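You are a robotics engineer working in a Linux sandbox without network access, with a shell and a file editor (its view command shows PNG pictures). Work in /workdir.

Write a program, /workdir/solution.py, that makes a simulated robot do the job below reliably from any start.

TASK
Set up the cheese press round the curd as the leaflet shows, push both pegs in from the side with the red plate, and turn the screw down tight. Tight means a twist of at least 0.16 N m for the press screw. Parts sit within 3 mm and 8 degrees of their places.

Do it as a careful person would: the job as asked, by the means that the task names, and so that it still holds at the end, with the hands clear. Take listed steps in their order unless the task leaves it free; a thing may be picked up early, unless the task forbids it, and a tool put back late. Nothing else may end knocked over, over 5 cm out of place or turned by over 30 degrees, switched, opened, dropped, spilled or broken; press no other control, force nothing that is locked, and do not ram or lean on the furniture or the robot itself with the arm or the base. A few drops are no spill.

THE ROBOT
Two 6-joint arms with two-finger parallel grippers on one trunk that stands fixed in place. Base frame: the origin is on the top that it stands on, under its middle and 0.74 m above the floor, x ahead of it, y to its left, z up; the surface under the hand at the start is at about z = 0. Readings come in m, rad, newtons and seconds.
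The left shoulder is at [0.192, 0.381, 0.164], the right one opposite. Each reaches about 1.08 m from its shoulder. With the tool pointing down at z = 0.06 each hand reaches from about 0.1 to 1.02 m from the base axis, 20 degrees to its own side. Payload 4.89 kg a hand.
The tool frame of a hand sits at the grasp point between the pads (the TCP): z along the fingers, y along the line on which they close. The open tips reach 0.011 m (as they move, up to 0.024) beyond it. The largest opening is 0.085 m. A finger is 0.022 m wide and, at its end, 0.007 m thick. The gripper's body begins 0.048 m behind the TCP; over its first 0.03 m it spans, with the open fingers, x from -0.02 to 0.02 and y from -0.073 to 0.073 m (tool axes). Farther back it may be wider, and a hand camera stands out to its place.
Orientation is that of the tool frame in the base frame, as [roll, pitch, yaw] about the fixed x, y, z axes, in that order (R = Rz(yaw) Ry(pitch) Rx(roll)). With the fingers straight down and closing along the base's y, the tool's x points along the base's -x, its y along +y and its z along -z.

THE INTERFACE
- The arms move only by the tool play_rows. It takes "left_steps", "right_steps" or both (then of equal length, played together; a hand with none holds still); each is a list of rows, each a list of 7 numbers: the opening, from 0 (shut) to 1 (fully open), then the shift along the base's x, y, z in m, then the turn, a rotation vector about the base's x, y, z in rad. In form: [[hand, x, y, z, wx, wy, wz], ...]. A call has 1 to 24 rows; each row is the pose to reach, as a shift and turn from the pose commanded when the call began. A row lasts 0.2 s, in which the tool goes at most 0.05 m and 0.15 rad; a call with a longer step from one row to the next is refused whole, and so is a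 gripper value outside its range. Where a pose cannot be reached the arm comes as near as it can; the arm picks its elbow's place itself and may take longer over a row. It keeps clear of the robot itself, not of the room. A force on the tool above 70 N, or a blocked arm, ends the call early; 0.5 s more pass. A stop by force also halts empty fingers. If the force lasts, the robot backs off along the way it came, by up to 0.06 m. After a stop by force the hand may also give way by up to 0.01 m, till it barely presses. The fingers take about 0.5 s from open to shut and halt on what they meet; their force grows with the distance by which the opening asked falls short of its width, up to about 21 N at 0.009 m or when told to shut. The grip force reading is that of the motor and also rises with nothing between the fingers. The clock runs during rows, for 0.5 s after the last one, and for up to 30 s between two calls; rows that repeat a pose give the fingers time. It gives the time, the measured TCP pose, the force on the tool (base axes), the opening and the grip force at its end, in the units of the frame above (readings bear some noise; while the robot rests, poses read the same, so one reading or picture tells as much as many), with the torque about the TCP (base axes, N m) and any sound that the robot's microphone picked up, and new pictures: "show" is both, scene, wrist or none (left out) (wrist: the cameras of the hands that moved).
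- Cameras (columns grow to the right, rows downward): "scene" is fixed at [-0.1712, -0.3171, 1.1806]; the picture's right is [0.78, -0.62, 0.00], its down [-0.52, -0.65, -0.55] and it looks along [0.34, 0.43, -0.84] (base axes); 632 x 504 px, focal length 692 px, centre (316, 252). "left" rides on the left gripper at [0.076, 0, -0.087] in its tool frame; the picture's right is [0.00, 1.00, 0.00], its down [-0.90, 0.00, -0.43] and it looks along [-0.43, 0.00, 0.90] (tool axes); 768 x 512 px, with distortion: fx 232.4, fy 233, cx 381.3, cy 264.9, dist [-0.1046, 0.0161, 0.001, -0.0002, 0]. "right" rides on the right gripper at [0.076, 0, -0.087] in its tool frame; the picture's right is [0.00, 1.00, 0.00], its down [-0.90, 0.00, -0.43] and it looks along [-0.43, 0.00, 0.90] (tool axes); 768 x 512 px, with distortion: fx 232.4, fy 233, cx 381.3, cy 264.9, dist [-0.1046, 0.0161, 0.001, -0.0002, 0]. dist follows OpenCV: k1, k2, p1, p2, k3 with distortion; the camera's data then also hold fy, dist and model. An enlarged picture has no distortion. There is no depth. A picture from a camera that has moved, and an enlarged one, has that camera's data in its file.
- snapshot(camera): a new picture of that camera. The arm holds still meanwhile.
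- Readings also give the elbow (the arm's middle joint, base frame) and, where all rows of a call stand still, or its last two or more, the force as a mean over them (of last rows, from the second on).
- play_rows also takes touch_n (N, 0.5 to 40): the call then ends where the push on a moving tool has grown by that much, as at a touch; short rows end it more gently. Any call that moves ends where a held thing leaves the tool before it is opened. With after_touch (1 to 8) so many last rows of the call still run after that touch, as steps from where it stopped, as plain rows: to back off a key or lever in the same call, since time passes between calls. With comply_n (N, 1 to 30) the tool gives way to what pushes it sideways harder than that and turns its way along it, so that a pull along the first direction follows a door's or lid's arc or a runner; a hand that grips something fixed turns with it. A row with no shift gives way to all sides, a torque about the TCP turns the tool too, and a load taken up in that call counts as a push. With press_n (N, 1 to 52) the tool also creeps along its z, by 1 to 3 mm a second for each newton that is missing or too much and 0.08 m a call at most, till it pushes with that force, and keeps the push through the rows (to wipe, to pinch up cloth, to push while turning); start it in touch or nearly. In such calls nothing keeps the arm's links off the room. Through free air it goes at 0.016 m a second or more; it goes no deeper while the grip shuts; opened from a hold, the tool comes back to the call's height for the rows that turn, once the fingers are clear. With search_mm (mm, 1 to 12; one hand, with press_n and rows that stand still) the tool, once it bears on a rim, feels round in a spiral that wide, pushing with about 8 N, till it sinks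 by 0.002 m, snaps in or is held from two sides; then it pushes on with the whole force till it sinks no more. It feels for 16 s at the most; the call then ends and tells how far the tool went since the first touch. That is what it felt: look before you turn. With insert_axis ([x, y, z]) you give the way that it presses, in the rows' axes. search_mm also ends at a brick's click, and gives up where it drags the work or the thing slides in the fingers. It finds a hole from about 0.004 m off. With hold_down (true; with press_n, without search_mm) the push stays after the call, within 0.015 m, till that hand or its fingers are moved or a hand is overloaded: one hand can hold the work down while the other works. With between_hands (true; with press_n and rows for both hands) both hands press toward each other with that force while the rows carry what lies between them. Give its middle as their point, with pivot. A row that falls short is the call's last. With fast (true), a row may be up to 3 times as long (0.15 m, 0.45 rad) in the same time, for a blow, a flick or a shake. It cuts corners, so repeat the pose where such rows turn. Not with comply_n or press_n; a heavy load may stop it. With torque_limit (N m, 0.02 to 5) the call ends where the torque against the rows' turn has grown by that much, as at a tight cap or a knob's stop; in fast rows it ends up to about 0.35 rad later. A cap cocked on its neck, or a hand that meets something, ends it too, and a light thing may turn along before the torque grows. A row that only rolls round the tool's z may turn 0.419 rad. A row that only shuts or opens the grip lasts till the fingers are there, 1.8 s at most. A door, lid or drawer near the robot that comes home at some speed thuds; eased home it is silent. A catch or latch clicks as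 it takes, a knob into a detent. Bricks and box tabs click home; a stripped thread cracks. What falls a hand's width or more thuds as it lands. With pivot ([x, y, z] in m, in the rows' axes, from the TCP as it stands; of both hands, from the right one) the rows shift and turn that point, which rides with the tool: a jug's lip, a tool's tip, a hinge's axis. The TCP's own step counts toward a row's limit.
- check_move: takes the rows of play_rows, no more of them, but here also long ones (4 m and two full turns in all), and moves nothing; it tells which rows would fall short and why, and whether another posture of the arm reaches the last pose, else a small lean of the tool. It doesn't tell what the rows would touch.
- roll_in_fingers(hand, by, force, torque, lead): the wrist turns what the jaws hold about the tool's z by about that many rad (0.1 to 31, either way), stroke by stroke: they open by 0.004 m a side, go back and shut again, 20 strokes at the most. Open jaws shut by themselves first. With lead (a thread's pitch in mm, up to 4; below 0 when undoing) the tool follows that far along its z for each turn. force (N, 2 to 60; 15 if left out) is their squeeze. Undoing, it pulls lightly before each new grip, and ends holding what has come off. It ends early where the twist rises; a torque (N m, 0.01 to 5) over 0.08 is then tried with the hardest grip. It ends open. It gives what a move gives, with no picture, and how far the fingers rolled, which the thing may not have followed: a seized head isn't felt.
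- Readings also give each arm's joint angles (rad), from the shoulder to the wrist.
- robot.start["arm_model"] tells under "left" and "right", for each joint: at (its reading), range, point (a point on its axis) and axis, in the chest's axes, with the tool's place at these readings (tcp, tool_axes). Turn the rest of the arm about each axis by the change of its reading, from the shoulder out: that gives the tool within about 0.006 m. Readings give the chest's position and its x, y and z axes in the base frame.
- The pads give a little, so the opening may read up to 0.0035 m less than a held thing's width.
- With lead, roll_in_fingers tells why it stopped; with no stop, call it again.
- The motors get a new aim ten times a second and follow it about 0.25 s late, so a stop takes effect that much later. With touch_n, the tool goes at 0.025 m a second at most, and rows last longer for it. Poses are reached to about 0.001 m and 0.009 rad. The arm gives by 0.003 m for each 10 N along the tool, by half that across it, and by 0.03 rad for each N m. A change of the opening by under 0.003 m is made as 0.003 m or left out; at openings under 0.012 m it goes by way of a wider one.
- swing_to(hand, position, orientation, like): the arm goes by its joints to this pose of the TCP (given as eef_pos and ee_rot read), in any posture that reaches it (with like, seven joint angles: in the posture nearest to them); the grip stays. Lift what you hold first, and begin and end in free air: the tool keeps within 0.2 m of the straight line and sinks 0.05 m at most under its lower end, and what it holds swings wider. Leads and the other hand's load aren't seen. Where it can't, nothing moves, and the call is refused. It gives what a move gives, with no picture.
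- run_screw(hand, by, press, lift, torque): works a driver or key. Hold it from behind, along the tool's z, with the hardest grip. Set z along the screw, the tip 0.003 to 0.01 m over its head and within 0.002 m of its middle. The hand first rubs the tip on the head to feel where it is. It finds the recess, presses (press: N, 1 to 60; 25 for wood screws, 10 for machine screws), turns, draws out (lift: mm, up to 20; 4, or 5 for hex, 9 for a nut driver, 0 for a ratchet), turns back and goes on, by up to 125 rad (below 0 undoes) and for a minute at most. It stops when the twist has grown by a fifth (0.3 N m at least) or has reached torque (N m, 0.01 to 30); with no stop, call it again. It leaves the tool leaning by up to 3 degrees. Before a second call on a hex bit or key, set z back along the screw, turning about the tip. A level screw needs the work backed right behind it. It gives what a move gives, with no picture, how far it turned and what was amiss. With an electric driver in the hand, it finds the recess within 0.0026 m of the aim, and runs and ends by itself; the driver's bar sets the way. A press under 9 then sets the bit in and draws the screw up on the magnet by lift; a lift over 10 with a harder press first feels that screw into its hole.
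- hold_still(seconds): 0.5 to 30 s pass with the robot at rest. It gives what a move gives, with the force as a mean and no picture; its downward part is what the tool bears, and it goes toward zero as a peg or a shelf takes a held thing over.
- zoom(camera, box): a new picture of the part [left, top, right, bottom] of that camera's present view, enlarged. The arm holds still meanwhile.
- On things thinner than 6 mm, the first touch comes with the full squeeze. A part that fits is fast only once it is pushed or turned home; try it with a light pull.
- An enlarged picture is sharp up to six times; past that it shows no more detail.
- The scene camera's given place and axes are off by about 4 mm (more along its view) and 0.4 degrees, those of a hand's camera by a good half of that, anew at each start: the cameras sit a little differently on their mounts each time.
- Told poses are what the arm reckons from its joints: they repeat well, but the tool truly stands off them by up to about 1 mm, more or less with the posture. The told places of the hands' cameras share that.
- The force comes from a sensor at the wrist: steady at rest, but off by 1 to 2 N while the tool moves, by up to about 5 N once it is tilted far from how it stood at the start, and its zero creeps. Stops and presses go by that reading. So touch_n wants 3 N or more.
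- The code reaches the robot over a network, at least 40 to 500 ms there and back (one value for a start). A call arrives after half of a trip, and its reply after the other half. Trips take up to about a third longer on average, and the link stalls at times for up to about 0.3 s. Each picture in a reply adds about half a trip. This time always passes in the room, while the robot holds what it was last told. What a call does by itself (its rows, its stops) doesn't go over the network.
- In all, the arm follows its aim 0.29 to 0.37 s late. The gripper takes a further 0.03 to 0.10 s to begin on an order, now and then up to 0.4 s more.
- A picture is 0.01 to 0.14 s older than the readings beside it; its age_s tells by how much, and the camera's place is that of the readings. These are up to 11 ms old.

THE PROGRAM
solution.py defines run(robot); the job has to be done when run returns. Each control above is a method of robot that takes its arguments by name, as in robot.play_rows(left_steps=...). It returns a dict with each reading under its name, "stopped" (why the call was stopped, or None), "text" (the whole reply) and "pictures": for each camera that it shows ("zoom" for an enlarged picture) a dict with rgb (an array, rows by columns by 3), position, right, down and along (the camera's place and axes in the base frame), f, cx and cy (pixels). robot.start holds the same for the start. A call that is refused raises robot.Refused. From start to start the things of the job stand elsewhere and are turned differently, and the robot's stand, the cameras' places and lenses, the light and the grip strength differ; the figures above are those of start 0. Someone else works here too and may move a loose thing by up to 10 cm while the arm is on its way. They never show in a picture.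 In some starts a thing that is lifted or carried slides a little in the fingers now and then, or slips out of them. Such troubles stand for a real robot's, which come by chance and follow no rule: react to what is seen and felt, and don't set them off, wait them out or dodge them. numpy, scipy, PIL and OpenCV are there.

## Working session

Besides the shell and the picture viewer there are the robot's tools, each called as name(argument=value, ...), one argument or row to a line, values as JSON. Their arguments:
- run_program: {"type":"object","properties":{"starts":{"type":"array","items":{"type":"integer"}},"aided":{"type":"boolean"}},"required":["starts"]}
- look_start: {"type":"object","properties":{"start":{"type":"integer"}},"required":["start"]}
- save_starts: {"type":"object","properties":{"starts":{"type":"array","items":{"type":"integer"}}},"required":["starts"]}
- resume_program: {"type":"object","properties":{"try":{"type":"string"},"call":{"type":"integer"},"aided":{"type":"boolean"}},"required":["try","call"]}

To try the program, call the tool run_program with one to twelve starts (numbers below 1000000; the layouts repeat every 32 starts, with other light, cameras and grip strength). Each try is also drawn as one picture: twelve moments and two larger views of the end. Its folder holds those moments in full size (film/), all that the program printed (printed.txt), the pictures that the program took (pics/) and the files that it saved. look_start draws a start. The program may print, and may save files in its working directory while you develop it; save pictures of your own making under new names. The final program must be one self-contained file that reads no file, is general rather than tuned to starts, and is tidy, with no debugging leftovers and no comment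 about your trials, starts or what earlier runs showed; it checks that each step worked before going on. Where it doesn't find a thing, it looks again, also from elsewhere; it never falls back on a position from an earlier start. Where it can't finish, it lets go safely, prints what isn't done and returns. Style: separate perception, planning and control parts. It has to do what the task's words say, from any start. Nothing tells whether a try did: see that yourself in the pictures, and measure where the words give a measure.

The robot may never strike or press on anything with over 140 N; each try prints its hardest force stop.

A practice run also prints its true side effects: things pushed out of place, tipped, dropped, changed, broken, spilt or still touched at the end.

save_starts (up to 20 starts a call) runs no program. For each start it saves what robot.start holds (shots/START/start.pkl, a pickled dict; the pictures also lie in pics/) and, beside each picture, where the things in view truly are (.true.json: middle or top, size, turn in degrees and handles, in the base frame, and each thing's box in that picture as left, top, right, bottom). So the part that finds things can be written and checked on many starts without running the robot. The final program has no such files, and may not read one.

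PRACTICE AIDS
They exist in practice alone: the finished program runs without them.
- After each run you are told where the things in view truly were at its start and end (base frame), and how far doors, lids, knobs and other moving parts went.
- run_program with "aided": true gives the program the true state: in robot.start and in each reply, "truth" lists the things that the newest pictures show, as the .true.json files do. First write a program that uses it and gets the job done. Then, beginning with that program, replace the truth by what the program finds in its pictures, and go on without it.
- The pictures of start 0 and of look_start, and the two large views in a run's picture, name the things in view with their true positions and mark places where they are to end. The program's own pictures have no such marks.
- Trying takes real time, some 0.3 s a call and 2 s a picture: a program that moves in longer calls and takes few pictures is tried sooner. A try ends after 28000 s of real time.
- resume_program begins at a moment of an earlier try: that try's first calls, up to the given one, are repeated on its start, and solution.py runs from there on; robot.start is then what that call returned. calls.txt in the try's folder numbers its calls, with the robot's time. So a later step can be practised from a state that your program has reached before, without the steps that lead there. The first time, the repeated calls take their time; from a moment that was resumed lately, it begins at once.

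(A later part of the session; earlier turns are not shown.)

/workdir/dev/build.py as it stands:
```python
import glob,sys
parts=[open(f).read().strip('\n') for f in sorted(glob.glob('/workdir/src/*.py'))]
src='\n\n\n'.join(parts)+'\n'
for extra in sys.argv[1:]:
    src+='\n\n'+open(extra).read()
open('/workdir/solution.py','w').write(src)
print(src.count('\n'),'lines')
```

View /tmp/m.png

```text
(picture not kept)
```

```bash
cd /workdir && cat src/40_scene.py
```

```text
# ======================================================================================
# Perception: what is known of the table
# ======================================================================================

OPEN_PADS = Body([Block((-0.011, 0.04255, -0.027), (0.011, 0.04915, 0.0104), place=turn(Z, a)) for a in (0, np.pi)],
                 spacing=1.5 * MM)


class Thing:
    """A thing of a known kind. T is its pose, or None while it is in a hand or its whereabouts are unknown.

    A part that sits in the press is `fitted`; `side` then tells the two posts and the two pegs apart."""

    def __init__(self, kind):
        self.kind, self.body = kind, BODIES[kind]
        self.T, self.held, self.fitted, self.side = None, False, False, 0

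    @property
    def middle(self):
        return apply(self.T, self.body.middle)

    @property
    def corners(self):
        return corners_of(self.body, self.T)


class Scene:
    """The kit's parts, the other known things, and a map of whatever else stands on the table.

    The map draws things some millimetres too large; `trim` of that is taken off when a part can't be had otherwise."""

    LOW, HIGH, CELL = np.array([-0.1, -0.95, 0.0]), np.array([0.7, 0.9, 0.4]), 0.005

    # The wall beyond the table, the table's length, and the edge of the open door as seen from the table's left end.
    WALL, LENGTH, DOOR = 0.715, 1.92, frame((-0.06, 0.1, 0), Z, (0.369, 0.929, 0))

    def __init__(self, bases):
        self.parts = [Thing(kind) for kind in KIT]
        self.bystanders = [Thing(kind) for kind in BYSTANDERS]
        self.base = self.parts[0]
        self.bases, self.stand = bases, stand_capsules(bases)
        self.left_edge = 0.45
        self.heights = self.clutter = None
        self.trim = 0.0

    def known(self, ignore=()):
        return [thing for thing in self.parts + self.bystanders if thing.T is not None and thing not in ignore]

    def scenery(self, ignore=()):
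        return [(thing.body, thing.T) for thing in self.known(ignore)]

    def of_kind(self, *kinds):
        return [thing for thing in self.parts + self.bystanders if thing.kind in kinds]

    def missing(self):
        return [part for part in self.parts if part.T is None and not part.held]

    def loose(self):
        return [part for part in self.parts[1:] if part.T is not None and not part.fitted]

    def fitted(self, kind, side=0):
        return next((part for part in self.parts if part.fitted and part.kind == kind and part.side == side), None)

    def press(self):
        return [self.base] + [part for part in self.parts if part.fitted]

    def move_press(self, T):
        """Puts the base at a new pose, together with all that sits on it."""
        change = T @ inverse(self.base.T)
        for part in self.press():
            part.T = change @ part.T

    def distance_to_room(self, points):
        """How far points are from the walls, the curtain at the table's right end, and the door and its handle at its left."""
        x, y, z = points.T
        along, behind, _ = apply(inverse(shift(self.left_edge * Y) @ self.DOOR), points).T
        right = y - self.left_edge + self.LENGTH
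        curtain, door = beyond(x + 0.08, right - 0.17), beyond(-along - 0.025, -behind - 0.01)
        return np.min([self.WALL - x, right, curtain, door, beyond(0.03 - along, -behind - 0.075, z - 0.3)], 0)

    def distance(self, points, within, ignore=()):
        """How far points are from all things and from the room; a lower bound beyond `within`."""
        flat = points.reshape(-1, 3)
        within = np.broadcast_to(within, points.shape[:-1]).ravel()
        free = self.distance_to_room(flat)
        low = np.flatnonzero(flat[:, 2] < 0.29 + within)
        if self.clutter is not None:
            cells = (flat[low] - self.LOW) / self.CELL
            free[low] = np.minimum(free[low], ndimage.map_coordinates(self.clutter, cells.T, order=1, mode="nearest") + self.trim)
        for thing in self.known(ignore):
            offset = flat[low] - thing.middle
            near = low[np.einsum("ij,ij->i", offset, offset) < (thing.body.radius + within[low]) ** 2]
            if len(near):
                free[near] = np.minimum(free[near], thing.body.depth(apply(inverse(thing.T), flat[near]), within[near]))
        return free.reshape(points.shape[:-1])

    # ---- finding things anew

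    def bears(self, sighting):
        """Whether a thing so seen would be within the room and lie on the table or against something."""
        points = apply(sighting.T, skin_of(sighting.kind)[0])
        flat = points[:, 2].min() < 5 * MM and not leans(sighting.kind, sighting.T)
        return self.distance_to_room(points).min() > -0.015 and (flat or self.distance(points, 0.02).min() < 8 * MM)

    def lowered(self, kind, T):
        """The pose at which a thing, lowered from some way over the pose T, meets the table or another thing."""
        heights = np.arange(0.09, -0.06, -2 * MM)
        points = apply(T, skin_of(kind)[0][::3]) + heights[:, None, None] * Z
        blocked = np.minimum(self.distance(points, 2 * MM), points[..., 2]).min(1) < -MM
        return shift(heights[max(np.argmax(np.append(blocked, True)) - 1, 0)] * Z) @ T

    def find_at(self, thing, poses, views):
        """Looks for a missing thing at and about some poses, where its colours may not set it off from its neighbours."""
        kind, scenery = thing.kind, self.scenery()
        near = nearest_views(views, kind, poses[0], scenery, 4)
        if len(near) > 1:
            sightings = [settle(kind, T, near, scenery, give=30) for T in poses]
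            best = best_of([Sighting(kind, None)] + [s for s in sightings if s.score > DOUBTFUL and self.bears(s)
                                                     and all(overlap(s, other) < 0.1 for other in self.known())])
            thing.T = best.T

    def find(self, things, views, least, low=LOW, high=HIGH, propped=None):
        """Looks in the views for those of the things whose whereabouts are unknown."""
        things = [thing for thing in things if thing.T is None and not thing.held]
        kinds = [thing.kind for thing in things]
        for sighting in find_things(views, kinds, self.known(), low[:2], high[:2], least, propped) if things else ():
            next(thing for thing in things if thing.kind == sighting.kind and thing.T is None).T = sighting.T

    def take_stock(self, views):
        """Finds all things in views of the whole table: first the plainest, which serve to align the cameras."""
        for thing in self.known():
            thing.T = None
        self.find(self.of_kind("base", "hoop", "dish", "drainer", "holder", "saucer"), views, 0.58)
        landmarks = {thing: resting_guess(thing.kind, thing.T) for thing in self.known()}
        if len(landmarks) > 2:
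            fit_edges(list(landmarks.values()), views, (), (5 * MM, 2.5 * MM, 1.5 * MM), list({view.camera for view in views}))
        for thing, guess in landmarks.items():
            thing.T = guess.T
        self.find(self.of_kind("leaflet", "beam", "base"), views, 0.55)
        for least in (0.65, 0.52):
            self.find(self.parts + self.bystanders, views, least)
        self.map_rest(views)

    def face_base(self, views):
        """Turns the base's pose so that the red plate is on its -y side; tells whether the views leave no doubt of that."""
        poses = [self.base.T, self.base.T @ turn(Z, np.pi)]
        red = [red_plate_seen(T, views, self.scenery([self.base])) for T in poses]
        self.base.T = poses[int(np.argmax(red))]
        return max(red) > 0.6 + 4 * min(red)

    def map_rest(self, views):
        """Maps the table's left edge and all that is not among the known things."""
        self.left_edge, heights = map_table(views, self.known(), self.LOW[:2], self.HIGH[:2], self.CELL)
        self.set_clutter(heights, self.known())

    def footprint(self, thing):
        """A mask of the table's cells that a thing covers."""
        covered = np.zeros(np.round((self.HIGH - self.LOW)[:2] / self.CELL).astype(int), np.uint8)
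        cells = np.round((apply(thing.T, skin_of(thing.kind)[0]) - self.LOW) / self.CELL).astype(np.int32)
        return cv2.fillConvexPoly(covered, cv2.convexHull(cells[:, [1, 0]].copy()), 1) > 0

    def set_clutter(self, heights, explained):
        """Takes heights over the table's cells as obstacles, except at the things that explain them."""
        covered = np.any([heights < 0] + [self.footprint(thing) for thing in explained], 0)
        self.heights = np.where(ndimage.binary_dilation(covered, iterations=3), 0, heights)
        levels = np.arange(0, self.HIGH[2], self.CELL, np.float32)
        squared = np.ones((*heights.shape, len(levels)), np.float32)
        for z in levels[levels < self.heights.max()]:
            beside = (ndimage.distance_transform_edt(self.heights <= z) * self.CELL).astype(np.float32)
            np.minimum(squared, beside[..., None] ** 2 + np.maximum(levels - z, 0) ** 2, out=squared)
        self.clutter = np.sqrt(squared) - self.CELL / 2

    # ---- keeping known things up to date

    def refit(self, thing, views, spread=0.01, give=1.0, load=(), least=DOUBTFUL):
        """Fits a thing from its last pose, keeps the result if it is believable, and gives its score."""
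        give *= 6 if leans(thing.kind, thing.T) and not thing.fitted else 1
        scenery = self.scenery([thing]) + list(load)

        def tried(poses):
            return [settle(thing.kind, T, views, scenery, spread, give) for T in poses]

        sighting = track(thing.kind, thing.T, views, scenery, spread, give)
        if thing.kind in ("peg", "screw") and thing.fitted:
            sighting = unless_bettered(sighting, tried(thing.T @ shift(k * 0.005 * Z) for k in range(-5, 5) if k))
        if thing.kind == "screw":
            sighting = unless_bettered(sighting, tried(sighting.T @ tipped(degrees, Z) for degrees in (15, 30, 45)))
        score = max(sighting.score, sighting.support - 0.3)
        if score > least:
            if thing is self.base:
                self.move_press(sighting.T)
            thing.T = sighting.T
        return score

    def relocate(self, thing, views):
        """Looks for a loose thing at and near its last pose; tells whether it was found."""
        scenery, middle = self.scenery([thing]), thing.middle[:2]
        best = best_of([polish(settle(thing.kind, thing.T, views, scenery), views, scenery)]
                       + find_things(views, [thing.kind], self.known([thing]), middle - 0.25, middle + 0.25, DOUBTFUL))
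        if best.score > DOUBTFUL:
            thing.T = best.T
        return best.score > DOUBTFUL

    def press_stands(self, views, load=()):
        """Whether the views plainly show the press at its last pose: by its beam if that is on, or else by its base."""
        beam = self.fitted("beam")
        return (beam is not None and self.refit(beam, views, 0.0015, 0.5, load, SURE) > SURE
                or self.refit(self.base, views, 0.003, load=load, least=0.85) > 0.85)

    def relocate_press(self, views, load=()):
        """Looks for the base, with all that sits on it, at and near its last pose; tells whether it was found."""
        last, others = self.base.T, self.known(self.press())
        riders = [(part.body, inverse(last) @ part.T) for part in self.press()[1:]]
        layers = Layers(views, [unexplained(view, others) for view in views], last[:2, 3] - 0.3, last[:2, 3] + 0.3)

        def fit(T, *spreads):
            for spread in spreads:
                scenery = self.scenery(self.press()) + list(load) + [(body, T @ rider) for body, rider in riders]
                sighting = track("base", T, views, scenery, spread)
                T = sighting.T
            return sighting

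        starts = [T if T[:3, 0] @ last[:3, 0] > 0 else T @ turn(Z, np.pi)
                  for _, T, *_ in candidates(layers, "base", rests_of("base")[0], 4)]
        best = unless_bettered(fit(last, 0.003), [fit(T, 0.01, 0.003) for T in [last] + starts])
        if best.score > DOUBTFUL:
            self.move_press(best.T)
        return best.score > DOUBTFUL

    def calibrate(self, camera, carrier, views):
        """Fits a camera's mount to views of the base and of the open pads; tells whether the result is sound."""
        before = camera.correction
        base = resting_guess("base", self.base.T)
        pads = Guess(OPEN_PADS, np.eye(4), [0.4 * MM, 0.1 * MM, 0.5 * MM, 0.002, 0.002, 0.002], np.eye(4), carrier)
        fit_edges([base, pads], views, self.scenery([self.base]), (6 * MM, 3 * MM, 1.5 * MM, MM, 0.6 * MM), [camera])
        if base.support < SURE:
            camera.correction = before
            return False
        self.move_press(base.T)
        camera.calibrated = True
        return True

    def showing(self, thing, views, low, high):
        """The views that show a thing best, if there are several and it lies within a region."""
        near = nearest_views(views, thing.kind, thing.T, self.scenery([thing]), 4)
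        return near if len(near) > 1 and np.all((thing.middle > low) & (thing.middle < high)) else []

    def colour_seen(self, thing, views):
        return colour_match(thing.kind, thing.T, views, self.scenery([thing]))

    def check_seated(self, part, views):
        """Books a fitted part as loose if it is plainly seen off its place.

        The drainer may ride on the ring in the dish; it shows little of its colour there, and is told by its edges alone."""
        scenery = self.scenery([part])
        if part.kind == "drainer":
            starts = [part.T] + [shift(apply(turn(Z, k * np.pi / 3), [0.008, 0, 2 * MM])) @ part.T for k in range(6)]
            best = max((settle("drainer", T, views, scenery, 0.004, 5) for T in starts), key=lambda sighting: sighting.support)
            plain = best.support > max(0.72, settle("drainer", part.T, views, scenery, 0.5 * MM, 0.5).support + 0.1)
        else:
            best = track(part.kind, part.T, views, scenery, 0.006, 3)
            plain = best.score > 0.65
        if plain and np.linalg.norm((apply(best.T, part.body.middle) - part.middle) * [1, 1, 0.4]) > 2 * MM:
            part.T, part.fitted = best.T, False

    def holds_curd(self, thing):
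        """Whether a thing is the drainer with the curd in it, which hides too much of it for its colour to tell."""
        curd, = self.of_kind("curd")
        return thing.kind == "drainer" and curd.T is not None and np.linalg.norm(curd.middle - thing.middle) < 0.025

    def review_press(self, views, low, high):
        """Follows the base if it has moved, and books those of its parts that have left their places as loose or missing."""
        near = self.showing(self.base, views, low, high)
        if near and not self.press_stands(near):
            self.relocate_press(views)
        top = self.press()[-1]
        exposed = self.of_kind("drainer", "curd") if top.kind == "curd" else [top]
        for part in self.press()[:0:-1]:
            near, scenery = self.showing(part, views, low, high), self.scenery([part])
            if not near or part.kind in ("drainer", "curd", "follower") and part not in exposed + self.press()[-1:]:
                continue
            if part.kind in ("beam", "peg", "screw"):
                self.refit(part, near, 0.002, 3 if part.kind == "screw" else 0.5)
            elif part in exposed:
                self.check_seated(part, near)
            if self.colour_seen(part, near) < 0.25 and track(part.kind, part.T, near, scenery, MM).support < 0.45:
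                part.T, part.fitted = None, False
        top.fitted = all(part.fitted for part in exposed)

    def review(self, views, low=LOW, high=HIGH):
        """Brings up to date what fresh views show of a region: things may have been moved, knocked or dropped."""
        self.review_press([view for view in views if view.camera.calibrated] or views, low, high)
        doubted = {}
        for thing in self.known(self.press()):
            near = self.showing(thing, views, low, high)
            if near and not self.holds_curd(thing) and self.refit(thing, near) < 0.6:
                doubted[thing] = thing.T if self.colour_seen(thing, near) > 0.5 else None
                thing.T = None
        for least, propped in ((0.65, None), (0.6, self.bears), (0.52, None)):
            self.find(self.missing() + [thing for thing in doubted if thing in self.bystanders], views, least, low, high, propped)
        for thing, T in doubted.items():
            if thing.T is None and T is not None and all(overlap(Sighting(thing.kind, T), o) < 0.1 for o in self.known()):
                thing.T = T
        if self.heights is not None:
            mapped = [thing for thing in self.known() if np.mean(self.heights[self.footprint(thing)] > 0) > 0.5]
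            self.set_clutter(self.heights, mapped)
```

```bash
cd /workdir && cat src/56_transfers.py src/54_grasps.py
```

```text
# ======================================================================================
# Planning: which hand takes which part, and how
# ======================================================================================

STANDOFF, LIFT, HOVER = 0.075, 0.06, 0.02
STROKE = 5 * np.pi / 3

# The cost put on going on from a state that is a step forward, though no single transfer leads from it into the press.
UNPLANNED = 15.0

Transfer = namedtuple("Transfer", "cost arm thing grasp tool place parking")


def slide(poses, directions, distances):
    """For each pose, the poses shifted along its direction by the distances."""
    moved = np.repeat(poses[:, None], len(distances), 1)
    moved[..., :3, 3] += np.asarray(distances)[:, None] * np.reshape(directions, (-1, 1, 3))
    return moved


def best_tool(arm, tools, checks, leeway=0.0):
    """The cost and index of the best of the tool poses; each check is a mover and the lines it must pass."""
    room = np.where(tools[:, 2, 2] < 0.1, 1.0, -1.0)
    for mover, lines, credit in checks:
        live = room >= 0
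        if live.any():
            found = mover.room_on(lines[live], leeway)
            room[live] = np.minimum(room[live], np.where(found < 0, found, found + credit))
    q = arm.kinematics.solve(tools)
    strain = (0.03 * np.abs(q[:, 5]) + 2 * np.maximum(np.abs(q[:, 5]) - 2.6, 0) + np.maximum(0.7 - q[:, 2], 0)
              + 0.5 * np.minimum(np.abs(q[:, 5] - arm.joints[5]), 0.3))
    crowding = 1.5 * (1 - np.clip(room / 0.012, 0, 1)) ** 2 + (1.5 + len(arm.missed)) * np.maximum(1 - room / SCANT, 0)
    strain += sum(2.5 * (np.linalg.norm((tools - missed) * [0.1, 0.1, 0.1, 1], axis=(1, 2)) < 0.015) for missed in arm.missed)
    cost = np.where(room < 0, np.inf, crowding + strain + 0.8 * (1 + tools[:, 2, 2]) + 0.5 * np.abs(tools[:, 2, 1]))
    return cost.min(), int(np.argmin(cost))


def grasp_frame(thing):
    """A thing's pose, less the roll of a round thing that lies on its side."""
    T = thing.T
    return frame(T[:3, 3], T[:3, 2], Z) if thing.kind not in FOLDS and abs(T[2, 2]) < 0.9 else T


def best_pick(arm, thing, grasp):
    """The cost of the best way for an arm to take a thing with a grasp, and the tool's pose for it."""
    tools = grasp_frame(thing) @ symmetries(thing.kind) @ grasp.T
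    tools = tools[(tools[:, 2, 2] < -0.35) & (np.abs(tools[:, 2, 1]) < 0.4)]
    if not len(tools):
        return np.inf, None
    cost, best = best_tool(arm, tools, [
        (arm.mover(grasp.gap, None, [thing]), slide(tools, -tools[:, :3, 2], np.linspace(0, STANDOFF, 7)), 0),
        (arm.mover(grasp.width, None, [thing]), tools[:, None], 0),
        (arm.mover(grasp.width, Load(thing, inverse(grasp.T))), slide(tools, Z, np.linspace(LIFT, 0.025, 4)), 0.004)])
    return cost, tools[best]


def released_gap(kind, width):
    return min(width + 2 * FITS[kind].play * MM, FULL_GAP)


def best_place(arm, load, width, place):
    """The cost of the best way to bring a load to its place, and the place with the part turned to suit.

    A load that is already in the hand never sits quite as planned, and so gets some leeway."""
    turns = symmetries(load.thing.kind)
    tools = place.T @ turns @ inverse(load.T)
    opened = arm.mover(released_gap(load.thing.kind, width), None, [load.thing])
    cost, best = best_tool(arm, tools, [
        (opened, slide(tools, -tools[:, :3, 2], np.linspace(0, STANDOFF, 6)), 0),
        (arm.mover(width, None, [load.thing]), slide(tools, -place.way, np.linspace(0, place.entry, 5)), 0),
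        (arm.mover(width, load), slide(tools, -place.way, [place.entry + HOVER]), 0.004)], 2.5 * MM * (load is arm.load))
    return cost, place._replace(T=place.T @ turns[best])


def plan_transfer(arms, things, places, failed=()):
    """The best way of taking one of the things to one of the places, or None; `failed` ones cost more."""
    best = None
    for grasp in grasps_for(things[0].kind):
        if best and grasp.cost > best.cost - 0.6:
            break
        for arm, thing in itertools.product(arms, things):
            cost, tool = best_pick(arm, thing, grasp)
            cost += grasp.cost + sum(0.4 + 0.8 * (t.grasp.T is grasp.T) + 0.8 * np.allclose(t.parking, arm.other.planned_parking)
                                     for t in failed if t.arm is arm and t.thing is thing)
            for place in places:
                if cost < (best.cost if best else np.inf):
                    far = distance(tool, place.T) + np.linalg.norm(place.T[:2, 3] - arm.kinematics.base[:2])
                    total = cost + 0.3 * far + best_place(arm, Load(thing, inverse(grasp.T)), grasp.width, place)[0]
                    if total < (best.cost if best else np.inf):
                        best = Transfer(total, arm, thing, grasp, tool, place, arm.other.planned_parking)
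    return best


@contextmanager
def imagined(thing, T):
    """Within this, a thing is taken to be somewhere else, or nowhere."""
    true, thing.T = thing.T, T
    try:
        yield
    finally:
        thing.T = true


def uprightness(thing):
    return abs(thing.T[2, 2]) if thing.kind in REVERSIBLE else thing.T[2, 2]


def can_pick(arms, thing):
    return any(np.isfinite(best_pick(arm, thing, grasp)[0]) for grasp in grasps_for(thing.kind) for arm in arms)


def plan_staging(arms, scene, thing, sequel, failed):
    """A transfer of a thing to a spot on the table, or None. Its cost includes `sequel()`, that of going on from there."""
    if can_pick(arms, thing):
        for spot in table_places(scene, thing, (thing.middle + scene.base.middle) / 2):
            transfer = plan_transfer(arms, [thing], [spot], failed)
            if transfer:
                with imagined(thing, spot.T):
                    cost = transfer.cost + sequel()
                if np.isfinite(cost):
                    return transfer._replace(cost=cost)
    return None


def plan_step(rig, kind, failed):
    """The next transfer towards fitting a part of this kind: into the press, to a handier spot, or of what is in its way."""
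    scene, arms = rig.scene, rig.ready_arms
    loose = scene.loose()
    things, places = [part for part in loose if part.kind == kind], open_places(scene, kind)

    def direct():
        return plan_transfer(arms, things, places, failed)

    def direct_cost():
        transfer = direct()
        return transfer.cost if transfer else np.inf

    def staged():
        def restaged(thing):
            def outlook():
                return min(direct_cost(), UNPLANNED if uprightness(thing) > righted else np.inf)

            righted = uprightness(thing) + 0.25
            return plan_staging(arms, scene, thing, outlook, failed)

        return next(filter(None, map(restaged, things)), None)

    def cleared():
        def outlook():
            return min(direct_cost(), UNPLANNED) if any(can_pick(arms, thing) for thing in things) else np.inf

        def gap_to(blocker):
            return min(np.linalg.norm(blocker.middle - thing.middle) for thing in things + [scene.base])

        as_it_is = outlook()
        for blocker in sorted((part for part in loose if part not in things), key=gap_to)[:5]:
            with imagined(blocker, None):
                blocks = outlook() < as_it_is - 2
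            transfer = blocks and plan_staging(arms, scene, blocker, outlook, failed)
            if transfer:
                return transfer
        return None

    options = []
    for extra, least, plan in ((0.0, 1.0, direct), (1.5, 3.0, staged), (2.5, 5.0, cleared)):
        for further, pans in ((0.0, Arm.PARKING), (2.5, Arm.PARKING_FAR_OUT)):
            if things and all(cost > extra + further + least for cost, _ in options):
                with rig.arms_parked(pans):
                    transfer = plan()
                options += [(transfer.cost + extra + further, transfer)] if transfer else []
    return min(options, key=lambda option: option[0])[1] if options else None


def best_hand(rig, plan):
    """The arm for which `plan(arm)`, a cost and a tool pose, comes out best, with that pose and the other arm's parking."""
    for pans in (Arm.PARKING, Arm.PARKING_FAR_OUT):
        with rig.arms_parked(pans):
            options = [(*plan(arm), arm, arm.other.planned_parking) for arm in rig.ready_arms]
        cost, tool, arm, parking = min(options, key=lambda option: option[0] + 0.5 * distance(option[1], option[2].tool))
        if np.isfinite(cost):
            return arm, tool, parking
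    return None


def best_push(arm, peg, way):
    """The cost of the best pose in which the shut finger tips meet the head of a peg that is home, and that pose."""
    head = apply(place_of(arm.rig.scene, "peg", peg.side).T, PEG_LENGTH * Z) - 2 * MM * Z
    tools = []
    for tilt, side in itertools.product(np.radians([15, 35, 0, 55]), (1, -1)):
        R = frame((0, 0, 0), np.sin(tilt) * way - np.cos(tilt) * Z, -side * way)
        tools.append(shift(head - apply(R, [-side * 0.011, 0, finger_reach(0)])) @ R)
    tools, mover = np.array(tools), arm.mover(0, None, [peg])
    behind = shift(-(FITS["peg"].slack + 6) * MM * way) @ tools
    cost, best = best_tool(arm, tools, [(mover, slide(tools, -way, np.linspace(0, 0.03, 4)), 0),
                                        (mover, slide(behind, -tools[:, :3, 2], np.linspace(0, STANDOFF, 5)), 0)])
    return cost, tools[best]


def shoves_for(scene, thing):
    """Shifts along the table that would bring a long thing that lies in a corner out into the open, the best first."""
    points = apply(thing.T, skin_of(thing.kind)[0][::5])
    if thing.kind not in ("peg", "screw", "post", "beam") or np.ptp(points[:, 2]) > 0.06:
        return []

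    def room(shifts):
        moved = points + np.array(shifts)[:, None]
        edges = np.minimum(moved[..., 0] + 0.03, scene.left_edge - 0.02 - moved[..., 1])
        return np.min([scene.distance(moved, 0.06, [thing]), edges] + [capsule.depth(moved) for capsule in scene.stand], 0)

    def merit(way):
        return np.minimum(room([way + high * Z for high in (0, 0.06, 0.12)]), 0.06).mean() - 0.03 * np.linalg.norm(way)

    along = unit(thing.T[:3, 0 if thing.kind == "beam" else 2] * [1, 1, 0])
    ways = [far * apply(turn(Z, k * np.pi / 4), along) for k in range(8) for far in (0.03, 0.05, 0.075, 0.11)]
    least = min(room([0 * X]).min(), 0) - 2 * MM
    return sorted((way for way in ways if room(np.linspace(0 * X, way, 12)).min() > least and merit(way) > merit(0 * X)),
                  key=lambda way: 0.1 * np.linalg.norm(np.cross(way, along)) - merit(way))


def best_shove(arm, thing, way):
    """The cost of the best pose from which the shut finger tips push a lying thing along the table, and that pose."""
    ahead, aside = unit(way), unit(np.cross(Z, way))
    axes = np.array([ahead, aside, Z])
    points = apply(thing.T, skin_of(thing.kind)[0]) @ axes.T
    rear = points[points[:, 0] < points[:, 0].min() + 3 * MM].mean(0)
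    tips, tools = list(itertools.product((-0.011, 0.011), (-0.007, 0.007), [finger_reach(0)])), []
    for yaw, lean, sway, offset in itertools.product(
            (0, 90, 180, 270), (0, -20, -40, 15), (0, -15, 15, -30, 30), (0, -3 * MM, 3 * MM)):
        R = tipped(sway, ahead) @ tipped(lean, aside) @ frame((0, 0, 0), -Z, ahead) @ tipped(yaw, Z)
        corners = apply(R, tips) @ axes.T
        low = corners[corners[:, 2] < corners[:, 2].min() + 4 * MM]
        leading = np.array([corners[:, 0].max(), low[:, 1].mean(), low[:, 2].min()])
        tools.append(shift(([rear[0] - 7 * MM, rear[1] + offset, 2 * MM] - leading) @ axes) @ R)
    tools, beside, backing = np.array(tools), arm.mover(0, None, [thing]), np.linspace(0, STANDOFF, 6)
    cost, best = best_tool(arm, tools, [(arm.mover(0, None), slide(tools, -tools[:, :3, 2], backing), 0),
                                        (beside, slide(tools, way, np.linspace(0, 1, 9)), 0),
                                        (beside, slide(shift(way) @ tools, -tools[:, :3, 2], backing), 0)])
    return cost, tools[best]


def knob_pose(screw, orientation):
    """The tool's pose, turned as given, in which the pads lie beside the screw's knob."""
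    return pose(orientation[:3, :3], apply(screw.T, (SCREW_KNOB + 0.009) * Z))


def best_knob_grip(arm, screw, gap):
    """The cost of turning the screw's knob from above with this arm, and the tool's pose at the start of a stroke."""
    tools = knob_pose(screw, TOOL_DOWN) @ symmetries("screw")
    roll = np.nan_to_num(arm.kinematics.solve(tools)[:, 5] * arm.kinematics.mirror[1], nan=np.pi)
    room = arm.mover(gap, None, [screw]).room_on(slide(tools, Z, np.linspace(-0.01, STANDOFF, 6)))
    free = np.sum((room >= 0) & (np.abs(roll) < STROKE / 2 + 0.14)) > 20
    return 0.0 if free else np.inf, tools[np.argmin(np.abs(roll + STROKE / 2))]
# ======================================================================================
# Planning: grasps
# ======================================================================================

Grasp = namedtuple("Grasp", "T width gap cost")
Grasp.__doc__ = "The tool's pose in the part's frame, the width held, the gap on the way in, and a penalty."


def pinch(tip, approach, closing, width, cost):
    """Grasps with the finger tips at a point, with more or less play; lengths in millimetres."""
    T = frame(MM * np.asarray(tip, float) - finger_reach(width * MM) * approach, approach, np.cross(closing, approach))
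    gaps = {min((width + 2 * play) * MM, FULL_GAP): extra for play, extra in ((2, 1.5), (3.5, 0.5), (9, 0.0))}
    return [Grasp(T, width * MM, gap, cost + extra) for gap, extra in gaps.items()]


def leaning(lowest, depth, width, tilts, closing=Y, up=Z, offset=0.0, cost=0.0):
    """Grasps across the line along `up`, leaning from it by the given degrees; the pads stay above `lowest`.

    A positive lean brings the camera's side of the hand down."""
    across, found = np.cross(closing, up), []
    for tilt in np.radians(tilts):
        approach = np.sin(tilt) * across - np.cos(tilt) * up
        tip = (offset + depth * np.sin(tilt)) * across + (lowest + 11 * abs(np.sin(tilt))) * up
        found += pinch(tip, approach, closing, width, cost + abs(tilt))
    return found


def through(height, depth, width, tilts, cost):
    """Grasps across a round part, at any lean from its axis, whose pads are centred on the axis at a height."""
    approaches = [np.sin(tilt) * X - np.cos(tilt) * Z for tilt in np.radians(tilts)]
    return [grasp for approach in approaches for grasp in pinch(height * Z + depth * approach, approach, Y, width, cost)]


def both_ways(grasps):
    return grasps + [grasp._replace(T=grasp.T @ turn(Z, np.pi)) for grasp in grasps]


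def grasp_catalogue(kind):
    slight, wide = (0, -20, 20), (0, -20, 20, -45, 45, -65, 65)
    if kind == "dish":
        wall, spot = unit([0, 7.6, 22]), np.array([0, 52.4, 11.5])
        return both_ways([grasp for t in np.radians([0, -15, 15, -30, 30]) for grasp in pinch(
            spot + 11 * abs(np.sin(t)) * wall, np.sin(t) * X - np.cos(t) * wall, np.cross(wall, X), 4.7, abs(t))])
    if kind == "drainer":
        return (leaning(10, 4, 75.5, (0,)) + leaning(8.5, 4, 75.5, (-7, 7), cost=0.2)
                + leaning(7, 5, 75.5, (-15, 15, -30, 30), cost=0.6))
    if kind == "post":
        return [grasp for closing, tenon, shank in ((Y, 20, 30), (X, 18, 28)) for grasp in
                leaning(153, 18, tenon, slight + (-40, 40), closing)
                + leaning(104, 9, shank, (-45, 45, -60, 60, -80, 80), closing, cost=0.3)
                + leaning(76, 9, shank, (-60, 60, -80, 80), closing, cost=0.6)]
    if kind == "beam":
        return [grasp for lowest, offset in itertools.product((4, 13), (0, -35, 35)) for grasp in
                leaning(lowest, 8, 36, slight + (-40, 40), offset=offset, cost=abs(offset) / 70 + (lowest - 4) / 20)
                ] + leaning(24.3, 0, 28, (0,), cost=3.0) + both_ways(
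                    [grasp for offset in (-40, 40) for grasp in pinch([offset, 1, 11.75], -Y, Z, 23.5, 3.0)])
    if kind == "peg":
        heads = [grasp for tilt, offset in ((0, 57), (-20, 55.5), (-40, 52), (20, 57), (40, 55)) for grasp in
                 leaning(-5, 5, 15.6, (tilt,), X, Y, offset)]
        heads += [g._replace(T=tipped(roll, Z) @ g.T) for roll in (-7.5, 7.5) for tilt, offset in ((0, 57), (-30, 50.5))
                  for g in leaning(-3.8, 5, 15.6, (tilt,), X, Y, offset, cost=0.8)]
        heads += leaning(-2.4, 5, 15.6, (0,), X, Y, 55, cost=2.5)
        heads += [grasp for offset in (30, 19) for grasp in leaning(-2.5, 3, 7.6, (0, -25, 25, -45, 45), X, Y, offset, cost=2.0)]
        level = rests_of(kind)[1][:3, :3]
        ends = both_ways([g._replace(T=shift(PEG_LENGTH / 2 * Z) @ g.T) for offset in (0, -6.5, 6.5) for g in leaning(
            -5.2, 0, PEG_LENGTH / MM, (0,), level[1], level[2], offset, 3.0 + abs(offset) / 10)])
        return [g._replace(T=g.T @ turn(Z, np.pi)) for g in heads] + [g._replace(cost=g.cost + 0.8) for g in heads] + ends
    if kind == "screw":
        knobs = [grasp for tilt, cost in ((0, 0), (45, 0), (30, 0.3), (60, 0.2), (75, 0.4), (-75, 0.8))
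                 for grasp in through(80, 8, 51.8, (tilt,), cost)]
        return knobs + both_ways(through(46.5, 7, 11.8, (90,), 1.0) + through(33, 5, 11.8, (90,), 1.4)
                                 + through(43, 4, 11.8, (120, 135), 1.8) + pinch([-12, 0, 79.6], X, Z, 17, 2.0))
    if kind == "curd":
        return [grasp for tilt in (0, -6, 6, -12, 12, -30) for grasp in leaning(15.5, 4, 56, (tilt,), cost=abs(tilt) / 10)
                ] + through(19, 8, 56, (-45, 45), 3.0)
    if kind == "hoop":
        return leaning(24, 12, 66.8, wide)
    if kind == "follower":
        return leaning(13, 8, 22, wide) + both_ways(through(5, 9, 58.8, (85, 100, 160), 2.5))
    return leaning(5, 8, 39.6, wide) + through(11, 5, 39.6, (-135, 135), 2.0)


@lru_cache(None)
def grasps_for(kind):
    """The grasps in which nothing of the hand but its fingers touches the part, the plainest first."""
    def fits(grasp):
        spheres = hand_spheres(round(grasp.width / MM))
        spheres = spheres[spheres[:, 4] > 2 * MM]
        return (BODIES[kind].depth(apply(grasp.T, spheres[:, :3])) > spheres[:, 3] + 1.5 * MM).all()

    return sorted(filter(fits, grasp_catalogue(kind)), key=lambda grasp: grasp.cost)
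```

```bash
cd /workdir && python dev/build.py dev/spy.py && cat src/70_looking.py
```

```text
3243 lines
# ======================================================================================
# Control: moving the cameras to look
# ======================================================================================

# Postures from which an arm's camera covers its half of the table: pan, the wrist's reach, and the hand's pitch.
SURVEY = ((0.85, 0.27, 0.0), (0.5, 0.38, 0.1), (0.15, 0.44, 0.15), (0.15, 0.2, 0.0), (-0.45, 0.4, 0.15),
          (-0.75, 0.17, 0.0), (-1.35, 0.24, 0.0))
SECOND_SURVEY = ((0.7, 0.4, 0.3), (0.55, 0.15, -0.3), (0.3, 0.3, -0.4), (-0.15, 0.42, -0.1), (-0.3, 0.25, -0.4),
                 (-0.9, 0.35, -0.2), (-1.25, 0.17, -0.4))


def facing(direction, yaw):
    """The tool's orientation in which its camera sees along a direction, clear of the fingers."""
    return frame((0, 0, 0), direction, [np.cos(yaw), np.sin(yaw), 0]) @ turn(X, -0.33) @ inverse(CAMERA_MOUNT)


def travel_to_any(arm, tools):
    """Goes to the first of the poses that the arm can take with room to spare; tells whether there was one."""
    tools = np.array(tools)
    q = arm.kinematics.solve(tools)
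    out_from_column = np.linalg.norm((arm.kinematics.chain(q)["knuckle"] - arm.kinematics.base)[:, :2], axis=1)
    easy = (arm.mover(arm.gap, arm.load).room(q) > 0.012) & (np.abs(q[:, 0]) < 1.7) & (out_from_column > 0.22)
    return any(arm.travel(T) for T in tools[easy][:3])


def go_to_viewpoint(arm, target, far, tilt, azimuth, yaw=0.0):
    """Goes to see a target from about this side; the angles count from the direction in which the arm reaches."""
    heading = np.arctan2(*(target - arm.kinematics.base)[1::-1])
    ahead, wanted = apply(turn(Z, heading), X), apply(turn(Z, heading + azimuth) @ turn(Y, tilt), Z)
    sides = [unit(wanted + lean * ahead) for lean in (0, -0.4, 0.4, -0.8)]
    return travel_to_any(arm, [shift(target + (far + more) * side) @ facing(-side, heading - np.pi / 2 + yaw + twist)
                               for side, more, twist in itertools.product(sides, (0, 0.07), (0, -0.6, 0.6, -1.3, 1.3))])


def look_at_shoulder(arm, pan):
    """Views of the table round the arm's column, where its shoulder will swing, taken with the first joint at `pan`."""
    kinematics, views = arm.kinematics, []
    for far in (0.42, 0.22):
        chain = {name: v[0] for name, v in kinematics.chain(kinematics.from_polar(np.array([[pan, far, 0.45, 0, 0, 0]]))).items()}
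        sight = kinematics.base * [1, 1, 0] + 0.2 * chain["side"] + 0.08 * chain["link"] - chain["knuckle"]
        turns = [facing(sight, np.arctan2(chain["link"][1], chain["link"][0]) + yaw) for yaw in (-1.57, -0.8, -2.4)]
        if travel_to_any(arm, [pose(R[:3, :3], chain["knuckle"] + kinematics.hand * R[:3, 2]) for R in turns]):
            views.append(arm.look())
    return views


def survey_with(arm, postures):
    kinematics, views = arm.kinematics, []
    for pan, far, pitch in postures:
        if any(arm.travel(kinematics.forward(kinematics.from_polar(np.array([[pan, far + more, 0.42, 0, 0, pan]]))[0])
                          @ turn(Y, pitch - 1.5 * more)) for more in (0, 0.08, 0.16)):
            views.append(arm.look())
    return views


def survey(rig, postures):
    """Views of the whole table."""
    views = []
    for arm in sorted(rig.arms, key=lambda arm: -arm.joints[0]):
        arm.other.park()
        views += survey_with(arm, postures[::1 if arm.joints[0] > -0.3 else -1])
    return views


def first_survey(rig):
    """Views of the whole table, taken so that no shoulder swings before standing posts have been looked for."""
    scene, views = rig.scene, [arm.look() for arm in rig.arms]
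    pans = {arm: arm.joints[0] for arm in rig.arms}
    early = views + [view for arm in rig.arms for view in look_at_shoulder(arm, pans[arm])]
    scene.find(scene.of_kind("post"), early, 0.45)
    for arm in sorted(rig.arms, key=lambda arm: -pans[arm]):
        arm.other.park()
        for pan in np.arange(pans[arm] + 0.7, 0.6, 0.7):
            early += look_at_shoulder(arm, pan)
            scene.find(scene.of_kind("post"), early, 0.45)
        views += survey_with(arm, SURVEY)
    return views


def look_round(rig, spot, radius=0.2):
    """Views of a spot and what lies round it, from several sides."""
    spot, views = np.array([*spot[:2], min(spot[2], 0.1)]), []
    points = spot + radius * np.array([X, -X, Y, -Y])
    for arm in sorted(rig.arms, key=lambda arm: abs(np.linalg.norm(spot - arm.kinematics.base) - 0.45) - arm.camera.calibrated):
        if len(views) < 3:
            arm.other.park()
            for tilt, azimuth in ((0.5, 1.6), (0.0, 0.0), (0.5, -1.6), (0.45, np.pi)):
                if go_to_viewpoint(arm, spot, 0.38, tilt, azimuth):
                    views.append(arm.look(points))
    return views


def find_in_press(scene, views):
    """Looks for the part that was to go in next at its place, if it is missing."""
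    kind = next_kind(scene)
    for place in open_places(scene, kind) if kind else ():
        for part in [part for part in scene.missing() if part.kind == kind][:1]:
            scene.find_at(part, landings(scene, kind, place), views)


def look_again(rig, spot):
    """Brings the scene up to date round a spot, and over the whole table if a part is then missing."""
    scene = rig.scene
    views = look_round(rig, spot)
    find_in_press(scene, views)
    scene.review(views, np.maximum(spot - [0.3, 0.3, 1], scene.LOW), np.minimum(spot + [0.3, 0.3, 1], scene.HIGH))
    if scene.missing():
        search_table(rig, views)


def search_table(rig, views):
    """Looks over the whole table, twice if need be, for what is missing; `views` are still valid ones."""
    for postures in (SURVEY, SECOND_SURVEY):
        views = views + survey(rig, postures)
        rig.scene.review(views)
        find_in_press(rig.scene, views)
        if not rig.scene.missing():
            break
    rig.scene.map_rest(views)


def calibrate(arm):
    """Finds how the arm's camera truly sits, from views of its finger pads and of the base; gives those of the base."""
    scene = arm.rig.scene
    if not arm.can_face(scene.base.middle):
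        return []
    arm.other.park()
    arm.grip(FULL_GAP)
    for _ in range(2):
        views = []
        for far, tilt, azimuth, yaw in ((0.27, 0.05, 0, 1.5), (0.3, 0.55, -1.6, 0), (0.3, 0.55, 1.6, 0), (0.27, 0.05, 0, -1.5)):
            if go_to_viewpoint(arm, scene.base.middle, far, tilt, azimuth, yaw):
                views.append(arm.look(scene.base.corners, 0.012))
        pads = arm.look(corners_of(OPEN_PADS, arm.tool), 0.003)
        pads.screens = []
        if len(views) < 2 or scene.calibrate(arm.camera, arm.name, views + [pads]):
            return views
        look_again(arm.rig, scene.base.middle)
    return []


def find_red_plate(rig):
    """Looks at the base's long sides till it is plain which of them bears the red plate."""
    scene, views = rig.scene, []
    for tilt, arm in itertools.product((0.8, 0.45), sorted(rig.arms, key=lambda arm: -arm.joints[0])):
        arm.other.park()
        reach = scene.base.middle - arm.kinematics.base
        for side in (-1, 1):
            outward = side * scene.base.T[:3, 1]
            azimuth = np.arctan2(np.cross(reach, outward)[2], reach @ outward)
            if go_to_viewpoint(arm, scene.base.middle, 0.3, tilt, azimuth):
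                views.append(arm.look(scene.base.corners, 0.012))
        if views and scene.refit(scene.base, views, 0.003) < SURE:
            raise Trouble("the base is not where it was seen", scene.base.middle)
        if scene.face_base(views):
            return
    raise Trouble("the red plate was not seen on the base", scene.base.middle)


def explore(rig):
    """Finds the kit and all else on the table, and calibrates the cameras."""
    scene, views = rig.scene, first_survey(rig)
    scene.take_stock(views)
    if scene.missing():
        views += survey(rig, SECOND_SURVEY)
        scene.take_stock(views)
    if scene.base.T is None:
        raise Unfinished("the base was not found")
    scene.face_base(views)
    if not scene.face_base([view for arm in sorted(rig.arms, key=lambda arm: -arm.joints[0]) for view in calibrate(arm)]):
        find_red_plate(rig)
    for thing in scene.known([scene.base]):
        scene.refit(thing, nearest_views(views, thing.kind, thing.T, scene.scenery([thing])), 0.004)
```

run_program(
  starts=[205,201],
  aided=true,
)

```text
start 205: the program ran to its end; ended at 1261 s after 548 calls; force stops 0; side effects: none; picture: runs/056_start205/film.png
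truly, at the start (base frame, m): cheese press base middle [0.355, 0.115, 0.021], turned -90.0 degrees; press post middle [0.276, -0.112, 0.096], turned 83.0 degrees; locking peg middle [0.164, 0.033, 0.006], turned 36.0 degrees; press post middle [0.184, -0.068, 0.096], turned 81.0 degrees; whey dish middle [0.079, 0.264, 0.012], turned 5.0 degrees; drainer middle [0.221, 0.316, 0.009], turned 62.0 degrees; round curd middle [0.582, 0.464, 0.018], turned 128.0 degrees; mould hoop middle [0.386, 0.32, 0.026], turned 0.0 degrees; follower middle [0.18, 0.15, 0.017], turned 163.0 degrees; pressure block middle [0.191, -0.159, 0.013], turned 103.0 degrees; cross beam middle [0.251, 0.068, 0.015], turned -90.0 degrees; press screw middle [0.467, 0.128, 0.016], turned 113.0 degrees; curd saucer middle [0.41, 0.435, 0.004], turned -90.0 degrees; post holder middle [0.445, -0.14, 0.017], turned -90.0 degrees; leaflet middle [0.619, 0.155, 0.133], turned -90.0 degrees; peg rest middle [0.26, -0.24, 0.007], turned -90.0 degrees
truly, at the end (base frame, m): cheese press base middle [0.355, 0.115, 0.021], turned -90.0 degrees; press post middle [0.355, 0.027, 0.107], turned 90.0 degrees; locking peg middle [0.351, 0.027, 0.182], turned -90.0 degrees; press post middle [0.355, 0.203, 0.107], turned 90.0 degrees; locking peg middle [0.351, 0.203, 0.182], turned -89.0 degrees; whey dish middle [0.355, 0.115, 0.048], turned 19.0 degrees; drainer middle [0.355, 0.116, 0.049], turned -103.0 degrees; round curd middle [0.356, 0.115, 0.063], turned 87.0 degrees; mould hoop middle [0.355, 0.115, 0.071], turned -30.0 degrees; follower middle [0.355, 0.115, 0.097], turned 179.0 degrees; pressure block middle [0.355, 0.114, 0.115], turned 133.0 degrees; cross beam middle [0.355, 0.115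, 0.169], turned -90.0 degrees; press screw middle [0.355, 0.115, 0.173], turned 123.0 degrees; garden board middle [0.38, -0.715, 0.011], turned -90.0 degrees; leaflet middle [0.618, -0.715, 0.133], turned -90.0 degrees; sugar stick middle [0.224, -0.715, 0.015], turned 0.0 degrees
the press is set up, pegged and tight

start 201: the program ran to its end; ended at 1307 s after 588 calls; force stops 0; side effects: none; picture: runs/056_start201/film.png
truly, at the start (base frame, m): cheese press base middle [0.367, 0.013, 0.021], turned 98.0 degrees; press post middle [0.367, -0.33, 0.096], turned 55.0 degrees; locking peg middle [0.272, -0.138, 0.006], turned -7.0 degrees; press post middle [0.158, -0.138, 0.025], turned -44.0 degrees; locking peg middle [0.373, -0.26, 0.006], turned -48.0 degrees; drainer middle [0.261, 0.443, 0.009], turned 68.0 degrees; round curd middle [0.291, 0.31, 0.018], turned 54.0 degrees; mould hoop middle [0.419, 0.228, 0.026], turned -81.0 degrees; follower middle [0.279, -0.191, 0.017], turned 159.0 degrees; pressure block middle [0.167, -0.213, 0.013], turned -20.0 degrees; cross beam middle [0.22, 0.029, 0.015], turned -94.0 degrees; press screw middle [0.391, -0.171, 0.016], turned -12.0 degrees; leaflet middle [0.624, 0.077, 0.133], turned -89.0 degrees; gingerbread man middle [0.46, -0.445, 0.045], turned -90.0 degrees; yellow lollipop middle [0.355, -0.457, 0.037], turned -90.0 degrees; post holder middle [0.451, -0.233, 0.017], turned -83.0 degrees
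truly, at the end (base frame, m): cheese press base middle [0.367, 0.013, 0.021], turned 98.0 degrees; press post middle [0.378, -0.075, 0.107], turned 97.0 degrees; locking peg middle [0.383, -0.074, 0.182], turned 99.0 degrees; press post middle [0.355, 0.1, 0.107], turned -83.0 degrees; locking peg middle [0.359, 0.101, 0.182], turned 97.0 degrees; whey dish middle [0.367, 0.012, 0.048], turned 153.0 degrees; drainer middle [0.367, 0.012, 0.049], turned -45.0 degrees; round curd middle [0.367, 0.012, 0.063], turned 17.0 degrees; mould hoop middle [0.366, 0.013, 0.071], turned -91.0 degrees; follower middle [0.367, 0.013, 0.097], turned -179.0 degrees; pressure block middle [0.367, 0.013, 0.115], turned -28.0 degrees; cross beam middle [0.367, 0.013, 0.169], turned -83.0 degrees; press screw middle [0.367, 0.013, 0.173], turned 91.0 degrees; door gable middle [0.475, -0.575, 0.059], turned -90.0 degrees; side wall middle [0.375, -0.575, 0.038], turned -90.0 degrees; garden board middle [0.38, -0.815, 0.011], turned -90.0 degrees
trouble: the left arm found no free route
trouble: the left arm found no free route
trouble: the post has to be taken another way
trouble: the beam has to be taken another way
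the press is set up, pegged and tight
```

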